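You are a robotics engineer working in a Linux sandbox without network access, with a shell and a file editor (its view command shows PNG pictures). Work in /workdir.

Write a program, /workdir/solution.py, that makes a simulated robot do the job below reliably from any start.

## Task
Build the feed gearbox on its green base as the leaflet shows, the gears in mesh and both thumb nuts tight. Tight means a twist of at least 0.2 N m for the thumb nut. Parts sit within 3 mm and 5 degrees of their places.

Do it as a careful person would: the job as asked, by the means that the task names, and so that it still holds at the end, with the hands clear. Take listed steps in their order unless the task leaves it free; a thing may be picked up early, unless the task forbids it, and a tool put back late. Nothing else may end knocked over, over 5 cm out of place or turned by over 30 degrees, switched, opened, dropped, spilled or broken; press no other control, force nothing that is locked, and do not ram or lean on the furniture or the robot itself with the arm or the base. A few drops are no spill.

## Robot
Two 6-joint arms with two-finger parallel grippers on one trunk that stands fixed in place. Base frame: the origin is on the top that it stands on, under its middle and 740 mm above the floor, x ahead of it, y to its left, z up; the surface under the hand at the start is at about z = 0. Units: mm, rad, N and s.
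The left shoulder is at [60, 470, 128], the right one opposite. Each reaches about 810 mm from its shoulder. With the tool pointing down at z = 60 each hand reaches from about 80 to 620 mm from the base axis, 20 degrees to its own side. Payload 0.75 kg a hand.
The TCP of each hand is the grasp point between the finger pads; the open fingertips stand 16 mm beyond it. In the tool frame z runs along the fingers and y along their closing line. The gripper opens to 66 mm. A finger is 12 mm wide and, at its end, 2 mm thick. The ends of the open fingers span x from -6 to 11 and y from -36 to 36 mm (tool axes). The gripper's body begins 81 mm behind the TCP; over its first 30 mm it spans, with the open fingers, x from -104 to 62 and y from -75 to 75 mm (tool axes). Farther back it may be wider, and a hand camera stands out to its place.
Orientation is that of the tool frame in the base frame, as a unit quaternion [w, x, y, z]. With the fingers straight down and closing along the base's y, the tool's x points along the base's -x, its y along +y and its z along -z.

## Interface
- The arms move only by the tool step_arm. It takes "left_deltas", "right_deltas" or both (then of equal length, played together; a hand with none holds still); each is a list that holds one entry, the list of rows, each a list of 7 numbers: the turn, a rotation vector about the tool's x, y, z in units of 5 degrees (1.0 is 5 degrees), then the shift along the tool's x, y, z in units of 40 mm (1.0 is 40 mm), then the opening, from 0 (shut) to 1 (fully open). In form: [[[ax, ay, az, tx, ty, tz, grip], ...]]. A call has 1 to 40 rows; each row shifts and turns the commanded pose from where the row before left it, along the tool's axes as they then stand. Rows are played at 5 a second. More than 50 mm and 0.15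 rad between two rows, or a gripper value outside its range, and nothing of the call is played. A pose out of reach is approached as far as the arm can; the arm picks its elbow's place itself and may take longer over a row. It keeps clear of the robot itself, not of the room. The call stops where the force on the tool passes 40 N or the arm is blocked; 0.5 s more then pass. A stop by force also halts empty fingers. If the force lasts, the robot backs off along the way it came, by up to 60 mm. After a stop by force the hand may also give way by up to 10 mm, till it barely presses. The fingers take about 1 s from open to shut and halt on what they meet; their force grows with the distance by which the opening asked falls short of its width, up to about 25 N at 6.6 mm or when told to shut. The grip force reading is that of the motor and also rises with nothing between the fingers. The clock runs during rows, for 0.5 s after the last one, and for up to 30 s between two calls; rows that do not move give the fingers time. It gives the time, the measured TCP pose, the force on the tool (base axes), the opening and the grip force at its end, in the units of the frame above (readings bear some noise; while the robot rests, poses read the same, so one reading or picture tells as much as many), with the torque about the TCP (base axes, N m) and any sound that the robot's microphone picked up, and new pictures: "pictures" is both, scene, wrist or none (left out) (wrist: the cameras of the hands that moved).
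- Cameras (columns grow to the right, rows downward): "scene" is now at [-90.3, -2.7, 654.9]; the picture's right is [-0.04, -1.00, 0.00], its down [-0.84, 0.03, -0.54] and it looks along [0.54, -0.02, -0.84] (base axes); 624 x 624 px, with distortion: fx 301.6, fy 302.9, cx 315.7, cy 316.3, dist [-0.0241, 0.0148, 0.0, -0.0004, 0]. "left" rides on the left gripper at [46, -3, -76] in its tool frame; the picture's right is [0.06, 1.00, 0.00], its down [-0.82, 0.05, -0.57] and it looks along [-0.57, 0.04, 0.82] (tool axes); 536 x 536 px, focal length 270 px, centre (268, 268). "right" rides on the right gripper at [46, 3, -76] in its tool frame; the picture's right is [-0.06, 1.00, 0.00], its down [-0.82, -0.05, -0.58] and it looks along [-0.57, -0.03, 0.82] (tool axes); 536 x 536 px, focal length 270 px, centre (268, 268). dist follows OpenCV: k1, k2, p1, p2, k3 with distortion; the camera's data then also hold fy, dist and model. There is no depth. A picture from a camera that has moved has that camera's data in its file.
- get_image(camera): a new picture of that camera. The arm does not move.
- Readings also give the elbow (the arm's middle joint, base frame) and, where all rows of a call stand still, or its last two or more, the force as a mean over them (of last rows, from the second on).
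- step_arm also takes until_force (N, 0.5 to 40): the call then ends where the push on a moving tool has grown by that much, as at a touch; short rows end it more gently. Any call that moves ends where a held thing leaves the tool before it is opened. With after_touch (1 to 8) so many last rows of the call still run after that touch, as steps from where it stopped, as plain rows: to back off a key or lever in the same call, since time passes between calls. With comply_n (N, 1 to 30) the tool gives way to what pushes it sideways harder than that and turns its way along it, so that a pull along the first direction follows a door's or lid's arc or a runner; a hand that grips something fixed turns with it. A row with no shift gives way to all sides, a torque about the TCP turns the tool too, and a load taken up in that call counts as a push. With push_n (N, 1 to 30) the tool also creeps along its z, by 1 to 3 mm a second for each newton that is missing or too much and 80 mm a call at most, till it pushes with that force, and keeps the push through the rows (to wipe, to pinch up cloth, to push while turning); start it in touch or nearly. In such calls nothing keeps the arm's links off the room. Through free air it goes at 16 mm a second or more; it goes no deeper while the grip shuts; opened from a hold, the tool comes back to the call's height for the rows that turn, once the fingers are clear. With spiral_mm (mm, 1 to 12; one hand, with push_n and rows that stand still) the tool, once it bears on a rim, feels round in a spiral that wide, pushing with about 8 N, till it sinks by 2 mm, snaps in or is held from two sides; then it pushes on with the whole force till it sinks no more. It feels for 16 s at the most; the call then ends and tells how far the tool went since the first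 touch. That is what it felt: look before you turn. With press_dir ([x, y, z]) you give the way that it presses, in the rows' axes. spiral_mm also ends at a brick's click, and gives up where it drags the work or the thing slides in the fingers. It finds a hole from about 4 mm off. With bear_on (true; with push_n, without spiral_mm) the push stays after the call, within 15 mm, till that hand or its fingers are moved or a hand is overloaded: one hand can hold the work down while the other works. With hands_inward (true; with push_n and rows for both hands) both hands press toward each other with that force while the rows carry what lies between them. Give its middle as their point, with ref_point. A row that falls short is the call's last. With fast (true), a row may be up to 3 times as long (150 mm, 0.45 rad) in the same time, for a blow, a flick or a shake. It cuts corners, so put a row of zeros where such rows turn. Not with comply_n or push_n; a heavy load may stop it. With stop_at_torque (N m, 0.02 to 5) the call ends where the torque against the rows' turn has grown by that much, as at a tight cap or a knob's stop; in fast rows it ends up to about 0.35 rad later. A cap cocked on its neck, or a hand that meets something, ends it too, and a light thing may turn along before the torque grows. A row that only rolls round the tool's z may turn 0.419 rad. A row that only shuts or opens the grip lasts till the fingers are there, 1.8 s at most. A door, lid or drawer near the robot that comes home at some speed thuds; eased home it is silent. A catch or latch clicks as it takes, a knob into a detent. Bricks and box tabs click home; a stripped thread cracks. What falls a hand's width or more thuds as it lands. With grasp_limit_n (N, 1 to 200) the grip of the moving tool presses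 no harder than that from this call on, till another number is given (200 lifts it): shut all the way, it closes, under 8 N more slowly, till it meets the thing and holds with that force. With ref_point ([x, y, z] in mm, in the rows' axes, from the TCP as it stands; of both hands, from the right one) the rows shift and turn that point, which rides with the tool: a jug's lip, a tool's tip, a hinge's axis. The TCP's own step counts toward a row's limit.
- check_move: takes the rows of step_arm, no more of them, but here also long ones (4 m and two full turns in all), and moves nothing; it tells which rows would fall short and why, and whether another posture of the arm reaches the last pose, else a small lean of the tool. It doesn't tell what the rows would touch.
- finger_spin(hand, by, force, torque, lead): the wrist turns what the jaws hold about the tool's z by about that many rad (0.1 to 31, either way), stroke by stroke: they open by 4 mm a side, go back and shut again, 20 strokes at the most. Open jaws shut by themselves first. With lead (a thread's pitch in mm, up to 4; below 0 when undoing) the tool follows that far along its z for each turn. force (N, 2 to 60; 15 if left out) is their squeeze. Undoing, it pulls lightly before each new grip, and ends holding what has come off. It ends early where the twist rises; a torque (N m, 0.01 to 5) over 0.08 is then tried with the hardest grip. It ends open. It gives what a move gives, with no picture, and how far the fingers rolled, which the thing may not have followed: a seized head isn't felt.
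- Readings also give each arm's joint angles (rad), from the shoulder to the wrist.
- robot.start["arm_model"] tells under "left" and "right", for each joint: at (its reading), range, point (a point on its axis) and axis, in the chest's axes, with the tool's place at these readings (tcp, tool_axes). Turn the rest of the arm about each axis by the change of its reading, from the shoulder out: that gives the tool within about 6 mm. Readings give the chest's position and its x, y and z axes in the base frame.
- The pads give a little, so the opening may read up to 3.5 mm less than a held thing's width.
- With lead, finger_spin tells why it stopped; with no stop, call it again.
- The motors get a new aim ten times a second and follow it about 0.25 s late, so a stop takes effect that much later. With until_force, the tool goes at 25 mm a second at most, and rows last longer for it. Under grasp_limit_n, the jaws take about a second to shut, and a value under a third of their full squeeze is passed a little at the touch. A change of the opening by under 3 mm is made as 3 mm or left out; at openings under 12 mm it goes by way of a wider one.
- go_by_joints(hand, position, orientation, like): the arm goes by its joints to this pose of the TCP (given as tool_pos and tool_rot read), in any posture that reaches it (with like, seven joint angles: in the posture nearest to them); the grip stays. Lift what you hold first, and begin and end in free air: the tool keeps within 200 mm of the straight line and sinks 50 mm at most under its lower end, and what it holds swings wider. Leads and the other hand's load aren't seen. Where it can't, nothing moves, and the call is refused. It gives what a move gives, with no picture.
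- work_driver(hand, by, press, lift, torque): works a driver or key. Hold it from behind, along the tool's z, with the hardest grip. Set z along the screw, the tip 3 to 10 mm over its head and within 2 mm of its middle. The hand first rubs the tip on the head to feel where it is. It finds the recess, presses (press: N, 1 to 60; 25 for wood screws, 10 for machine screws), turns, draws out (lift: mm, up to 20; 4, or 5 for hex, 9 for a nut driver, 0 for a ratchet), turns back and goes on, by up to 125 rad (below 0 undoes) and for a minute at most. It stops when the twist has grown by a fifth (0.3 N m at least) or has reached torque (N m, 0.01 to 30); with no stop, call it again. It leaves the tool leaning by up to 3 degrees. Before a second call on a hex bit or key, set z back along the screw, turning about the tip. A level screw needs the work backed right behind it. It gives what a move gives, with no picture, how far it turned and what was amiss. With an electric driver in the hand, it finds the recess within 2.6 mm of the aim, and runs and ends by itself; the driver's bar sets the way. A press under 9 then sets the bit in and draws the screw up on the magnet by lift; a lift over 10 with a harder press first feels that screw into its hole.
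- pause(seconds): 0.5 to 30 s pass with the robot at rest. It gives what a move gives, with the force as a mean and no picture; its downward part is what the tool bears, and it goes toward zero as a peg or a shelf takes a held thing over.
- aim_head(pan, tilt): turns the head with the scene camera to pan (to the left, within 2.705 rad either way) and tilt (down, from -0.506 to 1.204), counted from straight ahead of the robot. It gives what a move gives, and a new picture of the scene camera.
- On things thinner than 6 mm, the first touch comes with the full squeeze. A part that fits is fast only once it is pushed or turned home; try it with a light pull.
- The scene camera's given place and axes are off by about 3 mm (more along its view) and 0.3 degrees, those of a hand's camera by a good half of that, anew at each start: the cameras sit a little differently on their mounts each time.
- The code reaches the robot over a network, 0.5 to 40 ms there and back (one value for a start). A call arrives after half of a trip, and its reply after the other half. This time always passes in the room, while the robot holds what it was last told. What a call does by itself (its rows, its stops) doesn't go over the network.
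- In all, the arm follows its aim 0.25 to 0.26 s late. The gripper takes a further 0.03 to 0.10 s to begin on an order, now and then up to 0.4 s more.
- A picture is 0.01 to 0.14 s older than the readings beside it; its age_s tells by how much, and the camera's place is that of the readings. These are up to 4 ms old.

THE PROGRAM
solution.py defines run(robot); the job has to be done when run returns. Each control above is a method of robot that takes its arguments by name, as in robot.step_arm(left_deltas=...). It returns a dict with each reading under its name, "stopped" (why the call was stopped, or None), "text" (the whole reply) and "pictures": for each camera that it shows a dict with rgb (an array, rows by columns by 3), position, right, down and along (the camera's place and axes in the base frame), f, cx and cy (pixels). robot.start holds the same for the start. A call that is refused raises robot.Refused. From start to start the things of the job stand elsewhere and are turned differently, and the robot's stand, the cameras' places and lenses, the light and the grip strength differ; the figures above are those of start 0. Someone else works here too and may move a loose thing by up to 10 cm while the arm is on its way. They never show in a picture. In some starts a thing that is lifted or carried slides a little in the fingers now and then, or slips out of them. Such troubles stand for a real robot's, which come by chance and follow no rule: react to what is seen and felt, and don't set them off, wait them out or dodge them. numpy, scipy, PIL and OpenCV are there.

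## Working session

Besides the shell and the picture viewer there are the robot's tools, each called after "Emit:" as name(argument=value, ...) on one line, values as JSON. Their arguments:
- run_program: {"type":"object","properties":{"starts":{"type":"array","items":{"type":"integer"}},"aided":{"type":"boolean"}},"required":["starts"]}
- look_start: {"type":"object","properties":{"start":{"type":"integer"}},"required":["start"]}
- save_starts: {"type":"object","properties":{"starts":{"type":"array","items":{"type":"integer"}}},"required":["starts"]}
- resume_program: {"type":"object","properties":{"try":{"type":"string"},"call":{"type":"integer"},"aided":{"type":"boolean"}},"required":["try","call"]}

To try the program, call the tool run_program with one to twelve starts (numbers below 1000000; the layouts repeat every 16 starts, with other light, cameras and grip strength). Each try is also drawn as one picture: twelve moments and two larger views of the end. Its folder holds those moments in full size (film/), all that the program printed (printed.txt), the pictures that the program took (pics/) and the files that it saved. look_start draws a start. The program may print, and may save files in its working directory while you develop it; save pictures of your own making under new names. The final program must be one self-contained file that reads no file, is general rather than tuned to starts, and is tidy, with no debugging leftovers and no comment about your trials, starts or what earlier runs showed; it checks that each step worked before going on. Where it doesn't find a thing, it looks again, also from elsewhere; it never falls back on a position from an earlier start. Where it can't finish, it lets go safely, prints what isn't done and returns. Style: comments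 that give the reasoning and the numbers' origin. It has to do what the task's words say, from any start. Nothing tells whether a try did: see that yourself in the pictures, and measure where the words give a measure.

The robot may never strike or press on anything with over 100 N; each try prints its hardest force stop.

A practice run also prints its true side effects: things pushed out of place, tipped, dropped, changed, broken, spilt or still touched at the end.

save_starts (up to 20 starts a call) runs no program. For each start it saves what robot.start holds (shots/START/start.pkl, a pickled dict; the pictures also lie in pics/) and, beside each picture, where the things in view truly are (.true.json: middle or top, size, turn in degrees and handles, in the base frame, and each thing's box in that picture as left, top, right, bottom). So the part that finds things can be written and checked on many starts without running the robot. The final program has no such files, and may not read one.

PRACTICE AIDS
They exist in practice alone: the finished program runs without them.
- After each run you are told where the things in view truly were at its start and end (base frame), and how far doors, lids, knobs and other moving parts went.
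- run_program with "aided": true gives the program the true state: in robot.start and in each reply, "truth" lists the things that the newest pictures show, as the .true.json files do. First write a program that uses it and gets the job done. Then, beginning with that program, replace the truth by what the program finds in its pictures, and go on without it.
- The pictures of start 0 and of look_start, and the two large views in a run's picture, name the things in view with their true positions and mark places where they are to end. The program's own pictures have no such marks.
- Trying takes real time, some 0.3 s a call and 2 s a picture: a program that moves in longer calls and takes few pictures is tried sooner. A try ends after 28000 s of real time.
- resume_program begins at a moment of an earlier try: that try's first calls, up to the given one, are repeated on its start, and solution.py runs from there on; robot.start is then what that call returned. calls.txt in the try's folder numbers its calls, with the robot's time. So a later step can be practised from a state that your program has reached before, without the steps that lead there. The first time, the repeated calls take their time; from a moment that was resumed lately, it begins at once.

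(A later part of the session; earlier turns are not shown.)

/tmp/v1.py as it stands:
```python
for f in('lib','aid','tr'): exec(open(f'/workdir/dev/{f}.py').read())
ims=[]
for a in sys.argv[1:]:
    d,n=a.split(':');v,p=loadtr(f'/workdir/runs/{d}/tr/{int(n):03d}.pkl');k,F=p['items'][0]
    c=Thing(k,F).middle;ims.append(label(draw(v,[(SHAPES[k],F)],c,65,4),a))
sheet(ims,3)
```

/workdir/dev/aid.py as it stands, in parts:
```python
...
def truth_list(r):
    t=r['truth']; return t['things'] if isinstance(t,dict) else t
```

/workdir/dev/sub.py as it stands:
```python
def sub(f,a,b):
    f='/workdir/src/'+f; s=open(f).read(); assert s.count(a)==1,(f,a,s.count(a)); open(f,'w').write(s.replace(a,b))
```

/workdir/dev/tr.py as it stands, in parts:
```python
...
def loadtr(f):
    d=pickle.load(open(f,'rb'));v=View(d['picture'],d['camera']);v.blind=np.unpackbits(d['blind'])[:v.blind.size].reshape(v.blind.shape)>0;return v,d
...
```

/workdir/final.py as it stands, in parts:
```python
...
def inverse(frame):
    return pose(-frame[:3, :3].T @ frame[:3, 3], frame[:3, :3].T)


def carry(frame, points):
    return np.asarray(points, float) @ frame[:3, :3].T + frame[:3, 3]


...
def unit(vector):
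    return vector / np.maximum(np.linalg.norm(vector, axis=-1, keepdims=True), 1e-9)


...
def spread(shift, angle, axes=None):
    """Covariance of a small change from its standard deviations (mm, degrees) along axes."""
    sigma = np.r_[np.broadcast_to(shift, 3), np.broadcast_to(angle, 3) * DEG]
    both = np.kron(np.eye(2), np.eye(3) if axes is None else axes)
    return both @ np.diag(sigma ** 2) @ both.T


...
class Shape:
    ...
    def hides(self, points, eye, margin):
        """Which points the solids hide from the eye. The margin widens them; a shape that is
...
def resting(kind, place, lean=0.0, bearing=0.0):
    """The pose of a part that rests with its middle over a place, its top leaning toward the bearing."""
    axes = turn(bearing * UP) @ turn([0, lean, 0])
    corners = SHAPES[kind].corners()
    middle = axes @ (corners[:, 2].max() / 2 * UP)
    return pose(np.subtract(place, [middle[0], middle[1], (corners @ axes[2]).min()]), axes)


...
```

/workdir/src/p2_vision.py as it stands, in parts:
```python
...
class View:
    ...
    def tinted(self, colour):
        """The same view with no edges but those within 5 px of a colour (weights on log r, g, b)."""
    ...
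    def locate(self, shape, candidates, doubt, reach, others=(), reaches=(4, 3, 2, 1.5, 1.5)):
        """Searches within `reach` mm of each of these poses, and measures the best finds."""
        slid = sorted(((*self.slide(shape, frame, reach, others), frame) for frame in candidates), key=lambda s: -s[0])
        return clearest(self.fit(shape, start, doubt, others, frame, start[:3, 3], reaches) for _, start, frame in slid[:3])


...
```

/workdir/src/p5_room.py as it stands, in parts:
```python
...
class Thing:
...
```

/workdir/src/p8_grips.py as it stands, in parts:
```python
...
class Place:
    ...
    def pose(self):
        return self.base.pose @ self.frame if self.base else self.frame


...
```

Emit:
resume_program(try="029_start62", call=372, aided=true)

```text
start 62: the program ran to its end; ended at 1193 s after 67 calls; force stops 0; side effects: none; picture: runs/038_start62/film.png
truly, at the start (base frame, mm): gear shaft middle [202.0, 223.0, 38.0], turned -94.0 degrees; flanged bush middle [138.0, 226.0, 30.0], turned -94.0 degrees; gear shaft middle [198.0, 167.0, 38.0], turned -94.0 degrees; flanged bush middle [134.0, 171.0, 30.0], turned -94.0 degrees; gear shaft middle [195.0, 111.0, 38.0], turned -94.0 degrees; flanged bush middle [131.0, 115.0, 30.0], turned -94.0 degrees; small pinion middle [473.0, -302.0, 13.0], turned -167.0 degrees; double gear middle [315.0, -353.0, 23.0], turned 49.0 degrees; spacer collar middle [375.0, -266.0, 7.0], turned -129.0 degrees; output gear middle [10.0, -169.0, 6.0], turned -125.0 degrees; bearing plate middle [352.0, -63.0, 25.0], turned -112.0 degrees; thumb nut middle [193.0, -474.0, 9.0], turned 73.0 degrees; thumb nut middle [387.0, -326.0, 9.0], turned 178.0 degrees; plate rest middle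 [352.0, -63.0, 10.0], turned -112.0 degrees; gearbox base middle [230.0, -100.0, 35.0], turned -90.0 degrees; shaft board middle [166.0, 169.0, 10.0], turned -94.0 degrees
truly, at the end (base frame, mm): flanged bush middle [230.0, -140.0, 59.0], turned 46.0 degrees; flanged bush middle [229.0, -60.0, 59.0], turned 151.0 degrees; flanged bush middle [230.0, -100.0, 59.0], turned -119.0 degrees; small pinion middle [229.0, -60.0, 35.0], turned -60.0 degrees; double gear middle [230.0, -100.0, 35.0], turned 90.0 degrees; output gear middle [230.0, -140.0, 42.0], turned -159.0 degrees; bearing plate middle [230.0, -100.0, 54.0], turned -90.0 degrees; thumb nut middle [221.0, -568.0, 14.0], turned 18.0 degrees; thumb nut middle [230.0, -8.0, 68.0], turned -7.0 degrees; gear board middle [260.0, -350.0, 5.0], turned -90.0 degrees; shaft board middle [166.0, 171.0, 10.0], turned -93.0 degrees; gearbox base middle [230.0, -100.0, 35.0], turned -90.0 degrees
Trouble with the nut: it slipped out of the fingers.
Trouble with the nut: no hand can get at it.
Trouble with the nut: no hand can get at it.
Trouble with the nut: no hand can get at it.
Trouble with the nut: no hand can get at it.
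Trouble with the nut: no hand can get at it.
Trouble with the nut: no hand can get at it.
Trouble with the nut: no hand can get at it.
```

```bash
cd /workdir && sed 's/  */ /g' runs/038_start62/trace.txt | grep -av "register\|ways\|stroke 0.05 0" | cut -c1-130 | head -70
```

```text
001 c374 survey [('nut', [192, -473])]
002 c375 asked True 3.06 40.00 [ 197.34 -477.87 21.97]
004 c376 examine nut nut 0.76 104 shaft 0.30 111 [ 193.42 -472.27 1.17] 0.45 T[0, -2, -1] tilt 0
005 c377 asked True 11.35 39.84 [ 199.01 -469.22 23.16]
006 c379 examine nut nut 0.71 103 [ 192.87 -472.44 1.36] 0.22 T[0, -2, -1] tilt 0
007 c382 closed 26.90 [ 0.38 -0.1 0.08]
008 c383 hold nut 0.78 0.78 [ 0.91 0.6 -0.66 0.13 0.46 1.22] 26.90 T[0, -2, -3] tilt 0
009 c384 SHORT right [ 12. 11. 17. 23. 29. 35. 41. 47. 59. 71. 83. 95. 107. 119. 130. 142. 141. 141. 140. 140.] [ 1.59 0.32 1.93 -
010 c384 TROUBLE it slipped out of the fingers
011 c388 suspects [[192, -472, 1], [218, -561, 0], [211, -449, 10]]
013 c390 hunt nut [ 192.89 -472.42 9.86] 0.35 135 [ 182.6 -464.1 11.72] 46.47 T[38, -104, 2] tilt 90
015 c390 hunt nut [ 211.08 -449.19 18.5 ] 0.34 144 [ 186.21 -435.21 21.67] 46.00 T[35, -133, -8] tilt 90
017 c391 hunt nut [ 218.86 -561.57 8.5 ] 0.43 161 [ 222.34 -569.42 8.52] 179.32 T[-1, 1, 5] tilt 90
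018 c391 survey [('nut', [218, -561])]
019 c392 asked True 10.07 0.00 [ 218.86 -561.57 22.5 ]
022 c393 examine nut nut 0.53 166 shaft 0.23 73 [ 219.19 -557.16 13.09] 89.66 T[-1, -3, 1] tilt 90
023 c398 survey [('nut', [216, -561])]
024 c399 asked True 2.70 0.00 [ 216.86 -561.57 22.5 ]
027 c400 examine nut nut 0.44 166 shaft 0.20 127 [ 217.96 -557.45 13.31] 89.25 T[0, -3, 1] tilt 90
029 c403 hunt nut [ 230. -450. 18.5] 0.24 160 [ 181.14 -433.99 23.37] 89.70 T[40, -134, -9] tilt 90
031 c403 hunt nut [ 180. -450. 8.5] 0.45 159 [ 150.41 -427.67 13.18] 90.94 T[71, -140, 1] tilt 90
033 c403 hunt nut [ 230. -400. 18.5] 0.16 144 [ 202.13 -382.24 21.79] 46.06 T[19, -186, -8] tilt 90
035 c403 hunt nut [ 180. -400. 8.5] 0.42 170 [ 146.77 -399.8 13.3 ] 89.41 T[74, -168, 1] tilt 90
037 c403 hunt nut [ 280. -450. 18.5] 0.18 133 [ 284.52 -466.7 11.53] 46.27 T[-64, -101, 2] tilt 90
039 c403 hunt nut [ 280. -400. 18.5] 0.04 135 [ 282.08 -391.69 23.37] 89.98 T[-61, -176, -9] tilt 90
041 c403 hunt nut [ 230. -350. 18.5] 0.18 110 [ 206.65 -293.27 22.03] 45.91 T[14, -275, -8] tilt 90
043 c403 hunt nut [ 330. -400. 18.5] 0.20 168 [ 338.32 -363.33 23.45] 89.95 T[-117, -205, -9] tilt 90
045 c405 hunt nut [ 130. -400. 8.5] 0.31 168 [ 156.58 -432.33 13.4 ] 89.99 T[64, -136, 1] tilt 90
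047 c405 hunt nut [ 180. -350. 8.5] 0.30 119 [ 193.15 -329.21 13.13] 90.45 T[28, -239, 1] tilt 90
049 c405 hunt nut [ 130. -350. 8.5] 0.13 142 [ 107.66 -372.52 13.3 ] 90.12 T[113, -195, 1] tilt 90
051 c405 hunt nut [ 80. -450. 8.5] 0.41 174 [ 83.9 -481.46 11.76] 45.87 T[137, -87, 2] tilt 90
053 c405 hunt nut [ 80. -400. 8.5] 0.23 145 [ 101.09 -404.64 11.59] 46.30 T[120, -163, 2] tilt 90
055 c405 hunt nut [ 80. -350. 8.5] 0.17 134 [ 97.87 -375.62 11.67] 45.93 T[123, -192, 2] tilt 90
057 c405 hunt nut [ 30. -400. 8.5] 0.37 145 [ 33.09 -422.24 12.78] 91.15 T[188, -146, 1] tilt 90
059 c405 hunt nut [ 30. -350. 8.5] 0.45 155 [ 6.86 -370.19 13. ] 91.89 T[214, -198, 1] tilt 90
061 c406 hunt nut [ 330. -450. 18.5] 0.50 172 [ 317.73 -449.93 23.17] 90.99 T[-97, -118, -9] tilt 90
063 c406 hunt nut [ 330. -350. 18.5] 0.23 139 [ 340.62 -328.93 13.37] 89.87 T[-120, -239, 1] tilt 90
065 c406 hunt nut [ 380. -450. 8.5] 0.18 142 [ 349.16 -429.47 13.38] 90.21 T[-128, -139, 1] tilt 90
067 c406 hunt nut [ 430. -450. 8.5] 0.39 158 [ 466.37 -473.2 11.92] 46.21 T[-245, -95, 2] tilt 90
069 c406 hunt nut [ 430. -400. 8.5] 0.33 157 [ 466.84 -412.39 11.91] 46.18 T[-246, -156, 2] tilt 90
071 c407 hunt nut [ 280. -350. 18.5] 0.14 117 [ 315.16 -354.38 21.72] 46.00 T[-94, -214, -8] tilt 90
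073 c407 hunt nut [ 230. -300. 18.5] 0.13 115 [ 237.66 -267.63 21.76] 45.98 T[-8, 260, 46] tilt 0
075 c407 hunt nut [ 330. -300. 18.5] 0.19 127 [ 329.88 -334.73 11.64] 46.23 T[-109, -233, 2] tilt 90
077 c407 hunt nut [ 380. -350. 8.5] 0.32 153 [ 425.11 -355.45 12.16] 46.48 T[-204, -213, 2] tilt 90
079 c407 hunt nut [ 230. -250. 18.5] 0.41 139 [ 248.96 -227.73 12.13] 47.55 T[-19, 220, 56] tilt 0
081 c407 hunt nut [ 380. -300. 8.5] 0.31 154 [ 426.12 -308.11 11.97] 46.34 T[-205, -260, 2] tilt 90
083 c407 hunt nut [ 430. -350. 8.5] 0.33 131 [ 425.56 -373.92 11.66] 46.27 T[-205, -194, 2] tilt 90
085 c407 hunt nut [ 380. -250. 8.5] 0.27 158 [ 409.81 -205.21 11.96] 46.22 T[-180, 197, 56] tilt 0
087 c408 hunt nut [ 180. -300. 8.5] 0.38 144 [ 192.02 -301.01 22.65] 91.65 T[29, -267, -9] tilt 90
089 c408 hunt nut [ 130. -300. 8.5] 0.08 115 [ 165.79 -295.45 11.72] 46.00 T[55, -273, 2] tilt 90
091 c408 hunt nut [ 180. -250. 8.5] 0.39 144 [ 191.82 -287.73 22.63] 91.68 T[29, -280, -9] tilt 90
093 c408 hunt nut [ 80. -250. 8.5] 0.04 138 [ 82.49 -269. 13.34] 89.98 T[148, 261, 55] tilt 0
095 c408 hunt nut [ 230. -200. 30.5] 0.52 70 [ 200.91 -210.71 11.61] 45.92 T[29, 203, 56] tilt 0
097 c408 hunt nut [ 280. -200. 8.5] 0.57 13 [ 267.25 -190.57 11.69] 46.01 T[-37, 183, 56] tilt 0
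099 c408 hunt nut [ 230. -150. 30.5] 0.00 0 [ 230. -150. 30.5] 0.00 T[0, 142, 38] tilt 0
101 c409 hunt nut [ 280. -300. 18.5] 0.14 115 [ 280.27 -263.65 21.68] 46.03 T[-50, 256, 46] tilt 0
103 c409 hunt nut [ 330. -250. 18.5] 0.26 98 [ 319.43 -256.19 11.66] 45.79 T[-89, 248, 56] tilt 0
105 c409 hunt nut [ 430. -300. 8.5] 0.32 162 [ 425.83 -300.38 11.6 ] 46.31 T[-205, -268, 2] tilt 90
107 c409 hunt nut [ 380. -200. 8.5] 0.41 145 [ 421.22 -168.56 12.28] 47.00 T[-191, 161, 56] tilt 0
109 c410 hunt nut [ 380. -400. 8.5] 0.12 144 [ 376.46 -426.26 13.36] 90.00 T[-155, -142, 1] tilt 90
111 c410 hunt nut [ 480. -450. 8.5] 0.33 153 [ 508.34 -424.66 11.7 ] 46.02 T[-287, -143, 2] tilt 90
113 c410 hunt nut [ 480. -400. 8.5] 0.35 153 [ 509.48 -417.35 11.76] 45.97 T[-288, -151, 2] tilt 90
115 c410 hunt nut [ 480. -350. 8.5] 0.27 146 [ 503.56 -352.92 11.73] 45.96 T[-283, -215, 2] tilt 90
117 c410 hunt nut [ 530. -450. 8.5] 0.44 174 [ 523.85 -422.01 11.57] 46.13 T[-303, -146, 2] tilt 90
119 c410 hunt nut [ 530. -400. 8.5] 0.44 177 [ 523.89 -420.52 11.58] 46.25 T[-303, -147, 2] tilt 90
121 c410 hunt nut [ 530. -350. 8.5] 0.29 163 [ 528.19 -361.42 11.76] 46.09 T[-307, -207, 2] tilt 90
123 c411 hunt nut [ 80. -300. 8.5] 0.08 138 [ 82.63 -344.09 13.43] 89.97 T[138, -224, 1] tilt 90
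125 c411 hunt nut [ 130. -250. 8.5] 0.24 135 [ 155.46 -274.32 11.78] 46.10 T[75, 266, 56] tilt 0
127 c411 hunt nut [ 130. -200. 8.5] 0.12 191 [ 163.43 -194.29 11.61] 45.65 T[67, 186, 56] tilt 0
129 c412 hunt nut [ 280. -250. 18.5] 0.28 118 [ 246.66 -237.8 13.08] 90.72 T[-17, 230, 55] tilt 0
```

```bash
cd /workdir && python3 /tmp/v1.py 038_start62:22 038_start62:27 038_start62:17 038_start62:8 >/dev/null; cat src/p2_vision.py | sed -n 1,203p; sed -n 50,85p src/p3_parts.py
```

```text
# ======================================================================================
# Pictures: a shape is found by sliding its projected edges over the picture, and then
# measured by moving its pose until those edges lie on the picture's.
# ======================================================================================

class View:
    """A picture with the pose of its camera."""

    def __init__(self, picture, camera=None, hues_only=False):
        self.picture = picture
        self.rgb = np.asarray(picture["rgb"])[..., :3].astype(np.float32)
        self.size = np.array(self.rgb.shape[1::-1])
        self.focal = np.array([picture["f"], picture.get("fy") or picture["f"]])
        self.centre = np.array([picture["cx"], picture["cy"]]) - 0.5
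        self.dist = picture.get("dist")
        self.camera = camera if camera is not None else pose(
            picture["position"], square_axes(np.transpose([picture[k] for k in ("right", "down", "along")])))
        self.blind = np.zeros(self.rgb.shape[:2], bool)
        # The root evens out the contrast of dark and bright parts; the scale undoes exposure.
        level = np.sqrt(self.rgb * (150 / max(np.percentile(self.rgb.max(2), 80), 30)) + 8)
        red, green, blue = cv2.split(cv2.GaussianBlur(level, (0, 0), 0.8))
        self.layers = cv2.merge([(red + green + blue) / 3, 1.5 * (red - green), green - blue])
        if hues_only:
            self.layers = 16 * cv2.merge([np.log(red / green), np.log(green / blue)])
        across, down = (cv2.Sobel(self.layers, cv2.CV_32F, k, 1 - k, scale=1 / 8) for k in (1, 0))
        xx, yy, xy = (across ** 2).sum(2), (down ** 2).sum(2), (across * down).sum(2)
        # Gradients under `faint` are grain and wood figure. Above it only their direction
        # counts, stored as cosine and sine of twice the angle, as the sign is not known.
        self.faint = 0.08 + 1.5 * np.sqrt(np.percentile(xx + yy, 40))
        self.directions = cv2.merge([xx - yy, 2 * xy]) / (xx + yy + self.faint ** 2)[..., None]

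    def hues(self):
        """The same view without light and shade, which blur the outline of a lying shaft."""
        view = View(self.picture, self.camera, hues_only=True)
        view.blind = self.blind
        return view

    def tinted(self, colour):
        """The same view with no edges but those within 5 px of a colour (weights on log r, g, b)."""
        strength = np.log(cv2.blur(self.rgb, (3, 3)) + 6) @ colour
        mask = cv2.dilate(np.uint8(strength > np.median(strength[~self.blind]) + 0.35), np.ones((11, 11), np.uint8))
        view = copy.copy(self)
        view.directions = self.directions * mask[..., None]
        vars(view).pop("padded_field", None)
        return view

    def project(self, points):
        local = carry(inverse(self.camera), points)
        flat = local[..., :2] / np.maximum(local[..., 2:], 1.0)
        if self.dist is not None:
            k1, k2, p1, p2, k3 = self.dist
            x, y = flat[..., 0], flat[..., 1]
            r2 = np.minimum(x * x + y * y, 4.0)
            radial = 1 + r2 * (k1 + r2 * (k2 + r2 * k3))
            flat = np.stack([x * radial + 2 * p1 * x * y + p2 * (r2 + 2 * x * x),
                             y * radial + 2 * p2 * x * y + p1 * (r2 + 2 * y * y)], -1)
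        return flat * self.focal + self.centre

    def on_level(self, pixels, z):
        """Where the rays of these pixels meet the level z."""
        flat = (np.asarray(pixels, float) - self.centre) / self.focal
        if self.dist is not None:
            flat = cv2.undistortPoints(flat.reshape(-1, 1, 2), np.eye(3),
                                       np.array(self.dist, float)).reshape(flat.shape)
        rays = np.concatenate([flat, np.ones_like(flat[..., :1])], -1) @ self.camera[:3, :3].T
        return self.camera[:3, 3] + rays * (z - self.camera[2, 3]) / np.minimum(rays[..., 2:], -1e-3)

    def shows(self, pixels):
        inside = ((pixels > 4) & (pixels < self.size - 5)).all(-1)
        index = np.clip(np.round(pixels), 0, self.size - 1).astype(int)
        return inside & ~self.blind[index[..., 1], index[..., 0]]

    def sample(self, image, pixels):
        grid = np.asarray(pixels, np.float32).reshape(len(pixels), -1, 2)
        values = cv2.remap(image, grid, None, cv2.INTER_LINEAR, borderMode=cv2.BORDER_REPLICATE)
        return values.reshape(np.shape(pixels)[:-1] + image.shape[2:])

    def visible_edges(self, shape, frame, others=(), masked=True):
        """The shape's edges in sight, in its own frame. `others` are (shape, pose) pairs."""
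        eye = self.camera[:3, 3]
        points, tangents = shape.edges(carry(inverse(frame), eye))
        keep = ~shape.hides(points, carry(inverse(frame), eye), -0.4)
        world = carry(frame, points)
        for other, place in others:
            keep &= ~other.hides(carry(inverse(place), world), carry(inverse(place), eye), 1.0)
        if masked:
            keep &= self.shows(self.project(world))
        return points[keep], tangents[keep]

    def normals(self, frame, points, tangents):
        pixels = self.project(carry(frame, points))
        along = unit(self.project(carry(frame, points + 0.1 * tangents)) - pixels)
        return pixels, np.c_[along[:, 1], -along[:, 0]]

    def agreement(self, frame, points, tangents):
        """How well these edges are borne out: 1 where all are sharp, about 0 on clutter."""
        if len(points) < 8:
            return 0.0
        pixels, normals = self.normals(frame, points, tangents)
        return float((self.sample(self.directions, pixels) * doubled(normals)).sum(1).mean())

    def slide(self, shape, frame, reach, others=()):
        """The best level shift of the pose within `reach` mm, as (agreement, pose)."""
        points, tangents = self.visible_edges(shape, frame, others, masked=False)
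        if len(points) < 8:
            return 0.0, frame
        anchor = carry(frame, points.mean(0))
        span = int(np.clip(reach * self.focal[0] / np.linalg.norm(anchor - self.camera[:3, 3]), 1, 70))
        pixels, normals = self.normals(frame, points, tangents)
        field, seen = self.padded_field
        total, count = np.zeros((2, 2 * span + 1, 2 * span + 1), np.float32)
        inside = ((pixels > -span) & (pixels < self.size + span - 1)).all(1)
        corners = np.round(pixels[inside]).astype(int) + 140 - span
        for (x, y), (cos, sin) in zip(corners, doubled(normals[inside]).astype(np.float32)):
            window = np.s_[y:y + 2 * span + 1, x:x + 2 * span + 1]
            total += cos * field[0][window] + sin * field[1][window]
            count += seen[window]
        # A thing that is mostly out of sight must not win on a few lucky edges.
        total /= np.maximum(count, 0.5 * len(points))
        y, x = np.unravel_index(total.argmax(), total.shape)
        found = self.on_level(self.project(anchor) + [x - span, y - span], anchor[2])
        return float(total[y, x]), shifted(frame, found - anchor)

    def padded_field(self):
        soft = cv2.GaussianBlur(self.directions, (0, 0), 0.8) * ~self.blind[..., None]
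        return [np.pad(soft[..., k], 140) for k in (0, 1)], np.pad((~self.blind).astype(np.float32), 140)

    def nearest_edges(self, pixels, normals, reach):
        """Offset along each normal to the most likely edge, and how clear that edge is."""
        steps = np.arange(-np.ceil(reach) - 1.5, np.ceil(reach) + 1.6, 0.5)
        values = self.sample(self.layers, pixels[:, None] + steps[:, None] * normals[:, None])
        slope = np.linalg.norm(values[:, 4:] - values[:, :-4], axis=2) / 2
        steps = steps[3:-3]
        before, peak, after = slope[:, :-2], slope[:, 1:-1], slope[:, 2:]
        clear = peak / (peak + 1.5 * self.faint) * ((peak >= before) & (peak > after))
        best = (clear * np.exp(-0.7 * (steps / reach) ** 2)).argmax(1)
        before, peak, after, clear = (a[np.arange(len(best)), best] for a in (before, peak, after, clear))
        fraction = 0.25 * (before - after) / np.minimum(before - 2 * peak + after, -1e-6)
        offsets = steps[best] + np.clip(fraction, -0.25, 0.25)
        aligned = (self.sample(self.directions, pixels + offsets[:, None] * normals) * doubled(normals)).sum(1)
        return offsets, (clear > 0) * np.clip(aligned, 0, 1)

    def fit(self, shape, start, doubt, others=(), expected=None, pivot=None, reaches=(4, 3, 2, 1.5, 1.5)):
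        """Refines a pose. `doubt` is the covariance of the expected pose, about the pivot."""
        expected = start if expected is None else expected
        pivot = expected[:3, 3] if pivot is None else pivot
        stiffness = np.linalg.inv(doubt)
        frame, weight = start, np.zeros((6, 6))
        for reach in reaches:
            points, tangents = self.visible_edges(shape, frame, others)
            if len(points) < 8:
                return Sighting(frame, 0.0, 0, weight)
            pixels, normals = self.normals(frame, points, tangents)
            offsets, trust = self.nearest_edges(pixels, normals, reach)
            world = carry(frame, points)
            slopes = np.stack([((self.project(world + 0.01 * axis) - pixels) * normals).sum(1) / 0.01
                               for axis in np.eye(3)], 1)
            slopes = np.c_[slopes, np.cross(world - pivot, slopes)]
            away, change = change_between(expected, frame, pivot), np.zeros(6)
            for _ in range(3):
                # Neighbouring samples share their errors, so each counts as good to 0.7 px only.
                weights = trust / (1 + ((offsets - slopes @ change) / (0.3 * reach)) ** 2) / 0.7 ** 2
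                weight = slopes.T @ (weights[:, None] * slopes)
                change = np.linalg.solve(weight + stiffness, slopes.T @ (weights * offsets) - stiffness @ away)
            frame = changed(frame, change, pivot)
        return Sighting(frame, self.agreement(frame, points, tangents), len(points), weight)

    def locate(self, shape, candidates, doubt, reach, others=(), reaches=(4, 3, 2, 1.5, 1.5)):
        """Searches within `reach` mm of each of these poses, and measures the best finds."""
        slid = sorted(((*self.slide(shape, frame, reach, others), frame) for frame in candidates), key=lambda s: -s[0])
        return clearest(self.fit(shape, start, doubt, others, frame, start[:3, 3], reaches) for _, start, frame in slid[:3])


class Sighting:
    """A measured pose, the agreement of its edges, their number and their information matrix."""

    def __init__(self, frame, score, count, weight):
        self.pose, self.score, self.count, self.weight = frame, score, count, weight


def clearest(sightings):
    return max(sightings, key=lambda sighting: sighting.score)


def best_after_margins(tries):
    """The clearest of (margin, sighting) pairs, when each has paid its margin."""
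    return max(tries, key=lambda option: option[1].score - option[0])[1]


def evidence(sighting, rivals):
    """Where one shape is a part of another, both fit: the one that explains more edges wins."""
    return (sighting.score - 0.7 * clearest(rivals).score) * sighting.count


def likeliest(sightings):
    return max(sightings, key=lambda sighting: evidence(sighting, sightings))


def doubled(normals):
    return np.c_[normals[:, 0] ** 2 - normals[:, 1] ** 2, 2 * normals[:, 0] * normals[:, 1]]


SHAPES = {
    "base": base_shape(),
    "plate": plate_shape(),
    "shaft": Shape().barrel(6, 0, 66.8).ring(4.8, 68, step=0.8).ring(6, 66.8, step=1.0).ring(6, 1.8, step=1.0),
    "double gear": Shape(26).wheel(26, 0, 12, np.pi / 26).wheel(14, 14, 26).bore(BORE, 26),
    "pinion": Shape(14).wheel(14, 0, 12).barrel(10, 12, 26).ring(10, 26).bore(BORE, 26),
    "output gear": Shape(26).wheel(26, 0, 12, np.pi / 26).bore(BORE, 12),
    "collar": Shape().cylinder(9.6, 0, 14).bore(BORE, 14),
    "bush": Shape().cylinder(11.55, 10, 20).cylinder(8.5, 0, 10).bore(BORE, 20),
    "nut": Shape().cylinder(13.35, 5.5, 17).cylinder(8, 0, 5.5).bore(4.25, 17),
    "rack": Shape().outline(85, 60, 4, 20).box(85, 60, 0, 20),
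    "board": Shape().outline(105, 75, 4, 10).box(105, 75, 0, 10),
    "rest": Shape().box(80, 28, 0, 20),
    "leaflet": leaflet_shape(),
    "pole": Shape().barrel(58, 0, 45).barrel(45, 45, 130, -5).barrel(40, 130, 260, -35).barrel(40, 260, 400, -65),
    "foot": Shape().barrel(108, 0, 20).barrel(70, 20, 170).box(90, 70, 0, 70, x=-110),
}

# The angles from upright at which a part that has fallen can come to rest, by its outline and
# its centre of mass. Shaft and collar are the same either way up; the flat parts stay flat.
TUMBLES = {"shaft": [90], "collar": [90], "bush": [73, 90, 180], "nut": [46, 90, 180], "pinion": [90, 113]}
# From the side a part shows little but its outline, which any straight edge can mimic; its colour tells them apart.
OUTLINES = SHAPES | {"shaft": Shape().barrel(6, 0, 68).ring(5.4, 68).ring(5.4, 0),
                     "pinion": pinion_from_the_side()}
COLOURS = {"pinion": (-0.5, 1.5, -1), "bush": (-0.5, 1.5, -1), "collar": (1, -1, 0)}
END_FOR_END = pose(68 * UP, turn([0, np.pi, 0]))


def resting(kind, place, lean=0.0, bearing=0.0):
    """The pose of a part that rests with its middle over a place, its top leaning toward the bearing."""
    axes = turn(bearing * UP) @ turn([0, lean, 0])
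    corners = SHAPES[kind].corners()
    middle = axes @ (corners[:, 2].max() / 2 * UP)
    return pose(np.subtract(place, [middle[0], middle[1], (corners @ axes[2]).min()]), axes)
```

View /tmp/m.png

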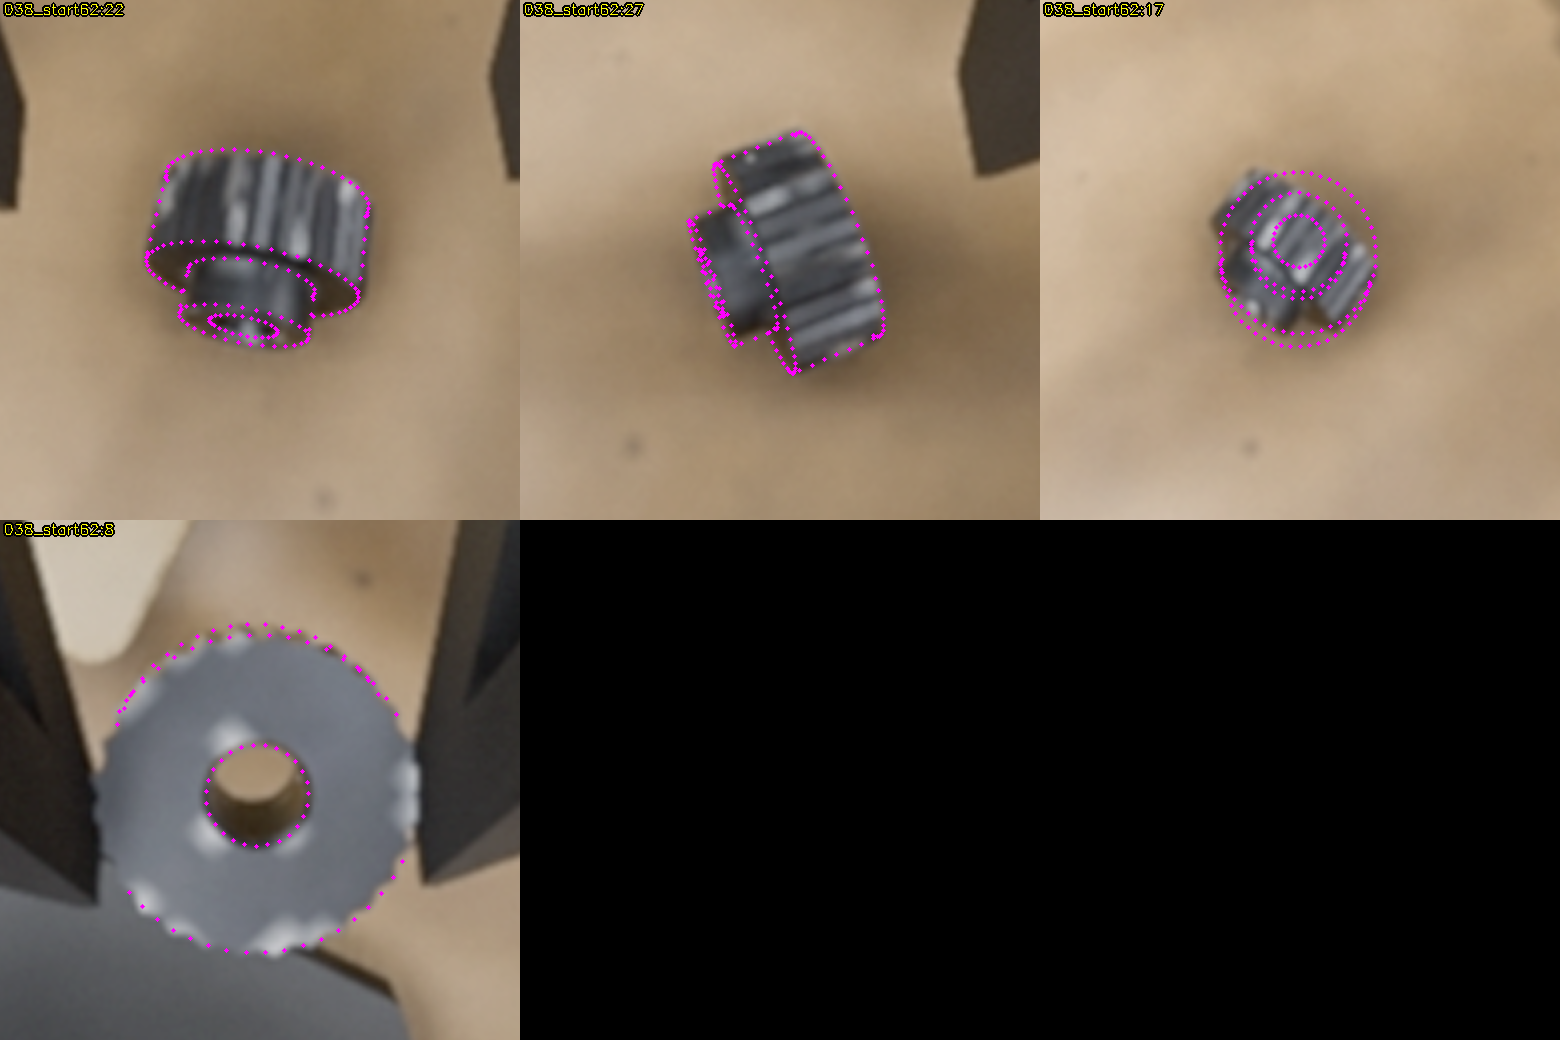

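```bash
cd /workdir && grep -n "def hides" -A22 src/p1_geometry.py; grep -a "hunt nut\|examine nut\|caged\|hold nut" runs/*/trace.txt | grep -av "tilt [0-9]$\|tilt 1[0-9]$\|T none" | awk '{m=match($0,/T\[[-0-9, ]*\]/); s=substr($0,RSTART+2,RLENGTH-3); split(s,a,","); if (a[1]*a[1]+a[2]*a[2]<900) print}' | sed 's/  */ /g; s/trace.txt://; s/runs.//' | cut -c1-150 | head -50
```

```text
198:    def hides(self, points, eye, margin):
199-        """Which points the solids hide from the eye. The margin widens them; a shape that is
200-        tested against its own edges gets a negative one, and then teeth do not count."""
201-        ray = eye - points
202-        ray[np.abs(ray) < 1e-6] = 1e-6
203-        hidden = np.zeros(len(points), bool)
204-
205-        def span(axis, low, high):
206-            ends = (np.array([[low], [high]]) - points[:, axis]) / ray[:, axis]
207-            return np.maximum(ends.min(0), 0), np.minimum(ends.max(0), 1)
208-
209-        for x, y, core, outer, bottom, top in self.rounds:
210-            enter, leave = span(2, bottom + 0.3, top - 0.3)
211-            offset, flat = points[:, :2] - [x, y], ray[:, :2]
212-            nearest = np.clip(-(offset * flat).sum(1) / (flat ** 2).sum(1), enter, leave)
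213-            miss = np.linalg.norm(offset + nearest[:, None] * flat, axis=1)
214-            hidden |= (enter < leave) & (miss < (core if margin < 0 else outer) + margin)
215-        for x, y, half_x, half_y, bottom, top in self.boxes:
216-            spans = np.array([span(0, x - half_x - margin, x + half_x + margin),
217-                              span(1, y - half_y - margin, y + half_y + margin),
218-                              span(2, bottom + 0.3, top - 0.3)])
219-            hidden |= spans[:, 0].max(0) < spans[:, 1].min(0)
220-        return hidden
014_start7/282 c267 examine nut nut 0.77 108 shaft 0.02 116 [-0.42 -1.84 0.51 0.91 -0.78 -0.15]
014_start7/283 c268 examine nut nut 0.77 111 [-0.51 -0.19 -0.01 0.53 -0.16 0.03]
014_start7/286 c272 hold nut 0.77 83 [-0.63 -0.12 1.38 0.14 -0.85 0.07] 26.60
014_start7/287 c273 hold nut 0.70 84 [-0.11 0.01 0.27 0.13 -0.36 0.02] 26.60
014_start7/290 c280 examine nut nut 0.77 108 [ 1.97 1.99 0.35 0.15 -0.88 -0.03]
014_start7/291 c281 examine nut nut 0.71 110 [-0.23 -0.23 -0.25 -0.21 -0.95 -0.02]
014_start7/294 c285 hold nut 0.66 81 [-0.8 -0.07 0.49 -0.05 -1.48 0.07] 26.30
014_start7/295 c286 hold nut 0.71 82 [-0.17 -0.07 0.52 -0.22 0.3 0.06] 26.30
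014_start7/298 c287 hold nut 0.72 82 [-0.02 -0.01 0.05 -0.21 0.11 -0.01] 26.30
014_start7/307 c295 hold nut 0.77 82 [ 0.17 -0.05 -0.2 -0.38 -1.58 -0.06] 26.30
014_start7/317 c304 examine nut nut 0.69 108 shaft 0.05 135 [-2.91 -2.65 0.19 0.44 -0.7 0.13]
014_start7/318 c305 examine nut nut 0.68 110 [-0.4 -0.33 -0.55 -0.29 -0.25 0.02]
014_start7/321 c309 hold nut 0.74 82 [-0.42 -0.13 1.26 -0.11 -0.13 0.09] 26.30
014_start7/322 c310 hold nut 0.66 82 [-0.11 0.02 0.06 0.35 -0.97 0.05] 26.30
014_start7/325 c311 hold nut 0.63 82 [ 0.04 -0.05 -0.09 0.13 0.36 0.06] 26.30
014_start7/334 c318 hold nut 0.71 82 [ 0.37 0.01 -0.32 0.13 -1.61 0.03] 26.30
021_start34/204 c256 examine nut nut 0.66 108 shaft 0.16 140 [154.73 75.62 -1.18] 0.10 T[-8, -5, 2] tilt 180
021_start34/205 c257 examine nut nut 0.55 110 [154.97 75.35 -2.15] 0.24 T[-8, -4, 3] tilt 180
021_start34/207 c262 hold nut 0.58 0.58 [-0.61 0.09 1.02 -0.03 -0.25 0.01] 26.50 T[-8, -4, 3] tilt 180
021_start34/208 c263 hold nut 0.47 0.47 [-0.62 0.06 0.85 -0.02 -0.06 0.01] 26.50 T[-8, -3, 3] tilt 180
021_start34/210 c264 hold nut 0.53 0.53 [-0.46 0.13 0.72 -0.02 0.02 0.02] 26.50 T[-8, -2, 3] tilt 180
021_start34/214 c267 hold nut 0.52 0.52 [0.43 0.06 1.22 0.05 0.04 0.03] 26.20 T[-8, -3, 3] tilt 180
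021_start34/269 c363 hold nut 0.18 0.18 [-0.2 -0.15 -0.26 0.04 -0.24 0.04] 24.40 T[-10, -1, -7] tilt 180
021_start35/287 c386 hold nut 0.30 0.60 SLID [ 2.55 0.09 -2.11 0.38 -21.34 0.81] 26.50 T[0, 0, 1] tilt 40
021_start35/292 c388 hold nut 0.62 0.62 [0.16 0.06 0.09 0.09 0.05 0.44] 26.50 T[1, 1, 0] tilt 22
021_start35/294 c389 hold nut 0.58 0.58 [ 0.04 -0.02 0.12 0.06 0.23 0.27] 26.50 T[1, 0, 0] tilt 22
021_start35/298 c392 hold nut 0.34 0.60 SLID [-1.31 0.07 5.53 -0.02 -0.26 -0.03] 26.50 T[1, 2, 6] tilt 32
021_start35/303 c394 hold nut 0.55 0.55 [-0.38 0. -0.2 0.04 0.03 0.17] 26.50 T[2, 1, 6] tilt 32
021_start35/305 c395 hold nut 0.59 0.59 [-0.26 0.16 -0.32 0.05 -0.09 0.35] 26.50 T[2, 1, 7] tilt 32
021_start35/309 c398 hold nut 0.65 0.65 [-0.1 0.03 -0.06 0.04 -0.34 0.2 ] 26.50 T[1, 2, 6] tilt 32
021_start35/326 c418 examine nut nut 0.34 108 shaft 0.03 129 [ 31.28 -218.8 -0.68] 0.50 T[3, 0, 6] tilt 90
027_start52/613 c473 hunt nut [128.27 24.23 9.83] 0.29 128 [153.22 12.38 11.68] 46.12 T[10, 1, -3] tilt 180
027_start52/615 c473 hunt nut [162.71 8.02 8.5 ] 0.66 109 [164.2 9.2 8.24] 0.57 T[-1, 4, 1] tilt 180
027_start52/617 c473 hunt nut [127.45 24.26 8.5 ] 0.26 124 [155.92 15.55 11.63] 46.03 T[7, -3, -3] tilt 180
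027_start52/620 c476 examine nut nut 0.67 161 [163.5 9.35 17.72] 179.77 T[-1, 4, 0] tilt 180
027_start52/622 c477 examine nut nut 0.72 160 [163.48 9.03 17.65] 179.71 T[-1, 4, 0] tilt 180
027_start52/624 c481 hold nut 0.65 0.65 [-0.06 -0.28 -0.2 0.16 -0.29 0.02] 26.90 T[0, 3, -1] tilt 179
027_start52/625 c482 hold nut 0.66 0.66 [-0.12 -0.35 -0.06 -0.22 -0.16 0.03] 26.90 T[-1, 4, 0] tilt 179
027_start52/628 c487 examine nut nut 0.77 79 [100.63 249.4 -1.68] 0.21 T[-1, 5, 2] tilt 180
027_start52/631 c492 examine nut nut 0.67 160 [100.29 251.02 17.41] 179.52 T[0, 3, 0] tilt 180
027_start52/633 c493 examine nut nut 0.66 163 [100.02 250.95 17.34] 179.53 T[0, 3, 0] tilt 180
027_start52/635 c498 hold nut 0.59 0.59 [-0.53 -0.25 0.76 -0.01 0.12 0.11] 26.20 T[0, 4, 0] tilt 180
027_start52/636 c499 hold nut 0.61 0.61 [-0.49 -0.21 0.59 -0.07 0.22 0.08] 26.20 T[0, 4, -1] tilt 179
027_start52/639 c504 examine nut nut 0.80 71 [100.7 249.42 -1.73] 0.09 T[-1, 5, 2] tilt 180
027_start52/642 c509 examine nut nut 0.67 160 [100.57 250.73 17.22] 179.79 T[-1, 3, 0] tilt 180
027_start52/644 c510 examine nut nut 0.64 162 [100.43 250.81 17.23] 179.70 T[0, 3, 0] tilt 180
027_start52/646 c514 hold nut 0.61 0.61 [-0.29 -0.26 0.56 0.02 -0.03 0.05] 26.90 T[0, 4, 0] tilt 180
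027_start52/647 c515 hold nut 0.65 0.65 [-0.27 -0.31 0.43 -0.29 0.12 0.05] 26.90 T[-1, 4, 0] tilt 180
027_start52/650 c520 examine nut nut 0.65 124 [100.11 249.95 18.11] 179.89 T[-1, 5, -1] tilt 180
027_start52/652 c524 hold nut 0.65 0.65 [ 0.22 -0.2 -0.86 0.11 -0.14 0.71] 26.90 T[-1, 4, -2] tilt 180
```

```bash
cd /workdir && cat > /tmp/ed.py <<'EOF'
exec(open('/workdir/dev/sub.py').read())
sub('p2_vision.py','''        self.picture = picture
''','''        self.picture, self.hues_only = picture, hues_only
''')
sub('p2_vision.py','''        world = carry(frame, points)
        for other, place in others:
            keep &= ~other''','''        if self.hues_only:
            # Only the outline parts two hues: on one side of it, the line of sight passes the shape.
            sight = unit(points - carry(inverse(frame), eye))
            aside = 1.2 * unit(np.cross(sight, tangents))
            keep &= ~np.all([shape.hides(points + 80 * sight + side, carry(inverse(frame), eye), 0) for side in (aside, -aside)], 0)
        world = carry(frame, points)
        for other, place in others:
            keep &= ~other''')
EOF
python3 /tmp/ed.py; cat > /tmp/g6.py <<'EOF'
for f in('lib','aid','tr'): exec(open(f'/workdir/dev/{f}.py').read())
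def test(run,n,mid=None):
    v,d=loadtr(f'/workdir/runs/{run}/tr/{n:03d}.pkl');F=d['items'][0][1];m=Thing('nut',F).middle
    L=[t for t in truth_list({'truth':d['truth']}) if t['name']=='thumb nut'];t=min(L,key=lambda t:np.linalg.norm(t['centre']-m)) if L else None
    out=[]
    for nm,src in(('plain',v),('hue',v.hues),('tint',v.tinted((-1,0,1)))):
        for lean in(46,90):
            s=src.locate(SHAPES['nut'],[resting('nut',[*m[:2],0],lean*DEG,b) for b in np.arange(36)*10*DEG],spread([10,10,.5],[.7,.7,10]),12,(),(5,4,3,2,1.5,1.5))
            out.append(f'{nm}{lean} {s.score:.2f}/{s.count}'+(f'@{np.arctan2(s.pose[1,2],s.pose[0,2])/DEG:.0f}' if mid else ''))
    print(n,' '.join(out),'T',t and (round(np.linalg.norm(t['centre']-m)),t['tilt']))
for n in(17,22,27): test('038_start62',n,1)
for n in(13,31,35,51,57,59,61,67,79,95,117,119): test('038_start62',n)
EOF
python3 /tmp/g6.py
```

```text
17 plain46 0.46/115@120 plain90 0.34/145@-165 hue46 0.44/78@-131 hue90 0.46/101@-70 tint46 0.40/117@73 tint90 0.31/166@-72 T (6, 90)
22 plain46 0.44/127@-145 plain90 0.53/166@-73 hue46 0.49/82@-71 hue90 0.49/95@-70 tint46 0.27/112@113 tint90 0.39/166@-72 T (3, 90)
27 plain46 0.40/114@-166 plain90 0.44/166@-71 hue46 0.41/69@133 hue90 0.50/122@-71 tint46 0.32/114@-162 tint90 0.42/166@-71 T (3, 90)
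13 plain46 0.33/145 plain90 0.14/138 hue46 0.22/68 hue90 0.16/83 tint46 0.00/112 tint90 0.00/133 T (111, 90)
31 plain46 0.27/100 plain90 0.48/191 hue46 0.39/70 hue90 0.49/145 tint46 0.00/113 tint90 0.00/133 T (157, 90)
35 plain46 0.16/101 plain90 0.44/191 hue46 0.20/74 hue90 0.48/149 tint46 0.00/115 tint90 0.00/134 T (184, 90)
51 plain46 0.41/171 plain90 0.13/125 hue46 0.45/153 hue90 0.19/78 tint46 0.00/131 tint90 0.00/145 T (162, 90)
57 plain46 0.22/109 plain90 0.36/144 hue46 0.26/83 hue90 0.29/119 tint46 0.00/117 tint90 0.00/143 T (238, 90)
59 plain46 0.15/108 plain90 0.45/152 hue46 0.23/70 hue90 0.51/142 tint46 0.00/113 tint90 0.00/135 T (292, 90)
61 plain46 0.27/118 plain90 0.55/173 hue46 0.39/77 hue90 0.42/137 tint46 0.00/130 tint90 0.00/168 T (153, 90)
67 plain46 0.39/160 plain90 0.20/126 hue46 0.40/145 hue90 0.09/82 tint46 0.00/151 tint90 0.00/167 T (263, 90)
79 plain46 0.60/113 plain90 0.25/113 hue46 0.44/45 hue90 0.35/63 tint46 0.46/113 tint90 0.14/111 T (228, 0)
95 plain46 0.41/145 plain90 0.34/148 hue46 0.57/78 hue90 0.56/79 tint46 0.32/129 tint90 0.28/166 T (212, 0)
117 plain46 0.44/175 plain90 0.17/169 hue46 0.18/147 hue90 0.11/83 tint46 0.00/163 tint90 0.00/168 T (336, 90)
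119 plain46 0.45/177 plain90 0.17/169 hue46 0.18/147 hue90 0.11/83 tint46 0.00/163 tint90 0.00/169 T (337, 90)
```

```bash
cd /workdir && cat > /tmp/ed.py <<'EOF'
exec(open('/workdir/dev/sub.py').read())
sub('p2_vision.py','''        self.picture, self.hues_only = picture, hues_only
''','''        self.picture = picture
''')
sub('p2_vision.py','''        if self.hues_only:
            # Only the outline parts two hues: on one side of it, the line of sight passes the shape.
            sight = unit(points - carry(inverse(frame), eye))
            aside = 1.2 * unit(np.cross(sight, tangents))
            keep &= ~np.all([shape.hides(points + 80 * sight + side, carry(inverse(frame), eye), 0) for side in (aside, -aside)], 0)
''','')
EOF
python3 /tmp/ed.py; grep -n "def pinion_from_the_side" -A12 src/p3_parts.py; sed -n 105,197p src/p1_geometry.py
```

```text
33:def pinion_from_the_side():
34-    """Its teeth show as stripes along the axis, however they stand."""
35-    shape = Shape().barrel(15, 0, 12).ring(14.5, 0, step=4).barrel(10, 12, 26).ring(10, 26)
36-    for angle in np.arange(14) * np.pi / 7:
37-        shape.line(15.5 * heading(angle), 15.5 * heading(angle) + 12 * UP, 3)
38-    return shape
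39-
40-
41-def leaflet_shape():
42-    """A card 420 mm wide and 265 mm high that leans back from its front edge on the x axis."""
43-    shape = Shape().line([-210, 0, 1], [210, 0, 1], 8)
44-    for x in (-210, 210):
45-        shape.line([x, 0, 1], [x, 100, 197], 8)


def spread(shift, angle, axes=None):
    """Covariance of a small change from its standard deviations (mm, degrees) along axes."""
    sigma = np.r_[np.broadcast_to(shift, 3), np.broadcast_to(angle, 3) * DEG]
    both = np.kron(np.eye(2), np.eye(3) if axes is None else axes)
    return both @ np.diag(sigma ** 2) @ both.T


# ======================================================================================
# Shapes: the edges that a camera sees of a thing, and the solids that hide or obstruct.
# Each stands on z = 0 of its own frame. Sizes were measured in hand-camera pictures.
# ======================================================================================

class Shape:
    def __init__(self, teeth=0):
        self.points = np.zeros((0, 3))
        self.tangents = np.zeros((0, 3))
        self.barrels = []   # x, y, radius, bottom, top: their outline depends on the view
        self.rounds = []    # x, y, core radius, outer radius, bottom, top
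        self.boxes = []     # x, y, half length in x, in y, bottom, top
        self.teeth = teeth

    def edge(self, points, tangents):
        self.points = np.vstack([self.points, points])
        self.tangents = np.vstack([self.tangents, unit(np.asarray(tangents, float))])
        return self

    def line(self, start, end, step=4.0):
        start, end = np.array(start, float), np.array(end, float)
        count = max(1, round(np.linalg.norm(end - start) / step))
        along = (np.arange(count)[:, None] + 0.5) / count
        return self.edge(start + along * (end - start), np.tile(end - start, (count, 1)))

    def ring(self, radius, z, x=0.0, y=0.0, first=0.0, sweep=2 * np.pi, step=1.6):
        count = max(2, round(radius * sweep / step))
        angle = first + (np.arange(count) + 0.5) * sweep / count
        cos, sin = np.cos(angle), np.sin(angle)
        return self.edge(np.c_[x + radius * cos, y + radius * sin, np.full(count, z)],
                         np.c_[-sin, cos, np.zeros(count)])

    def barrel(self, radius, bottom, top, x=0.0, y=0.0):
        self.barrels.append((x, y, radius, bottom, top))
        self.rounds.append((x, y, radius, radius, bottom, top))
        return self

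    def cylinder(self, radius, bottom, top, x=0.0, y=0.0):
        return self.barrel(radius, bottom, top, x, y).ring(radius, top, x, y).ring(radius, bottom, x, y)

    def bore(self, radius, top):
        return self.ring(radius, top, step=1.0).ring(radius, 0, step=1.0)

    def outline(self, half_x, half_y, corner, z, step=4.0):
        """A rectangle with round corners."""
        x, y = half_x - corner, half_y - corner
        for k, (side_x, side_y) in enumerate([(1, 1), (-1, 1), (-1, -1), (1, -1)]):
            self.ring(corner, z, side_x * x, side_y * y, k * np.pi / 2, np.pi / 2, 3.0)
        for side in (-1, 1):
            self.line([side * half_x, -y, z], [side * half_x, y, z], step)
            self.line([-x, side * half_y, z], [x, side * half_y, z], step)
        return self

    def box(self, half_x, half_y, bottom, top, x=0.0, y=0.0):
        self.boxes.append((x, y, half_x, half_y, bottom, top))
        return self

    def wheel(self, teeth, bottom, top, first=0.0):
        """A spur wheel of module 2, so that its pitch radius in mm equals its number of teeth."""
        flank = np.array([[teeth - 2.3, 1.35, top], [teeth - 0.3, 1.5, top], [teeth + 1.9, 0.5, top]])
        for k in range(teeth):
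            angle = first + 2 * np.pi * k / teeth
            for side in (1, -1):
                corners = flank * [1, side, 1] @ turn([0, 0, angle]).T
                self.edge((corners[1:] + corners[:-1]) / 2, corners[1:] - corners[:-1])
            self.ring(teeth - 2.6, top, first=angle + 0.7 * np.pi / teeth, sweep=0.6 * np.pi / teeth)
        self.rounds.append((0, 0, teeth - 2.5, teeth + 2, bottom, top))
        return self

    def edges(self, eye):
        """Points and tangents of all edges, for a camera at this place in the shape's frame."""
        points, tangents = [self.points], [self.tangents]
        for x, y, radius, bottom, top in self.barrels:
            distance = np.hypot(eye[0] - x, eye[1] - y)
            if distance < 1.3 * radius:
                continue
            count = max(2, round((top - bottom) * distance / np.linalg.norm(eye - [x, y, top]) / 1.6))
            heights = bottom + (top - bottom) * (np.arange(count)[:, None] + 0.5) / count
            for side in (-1, 1):
                angle = np.arctan2(eye[1] - y, eye[0] - x) + side * np.arccos(radius / distance)
                points.append([x, y, 0] + radius * heading(angle) + heights * UP)
                tangents.append(np.tile(UP, (count, 1)))
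        return np.vstack(points), np.vstack(tangents)
```

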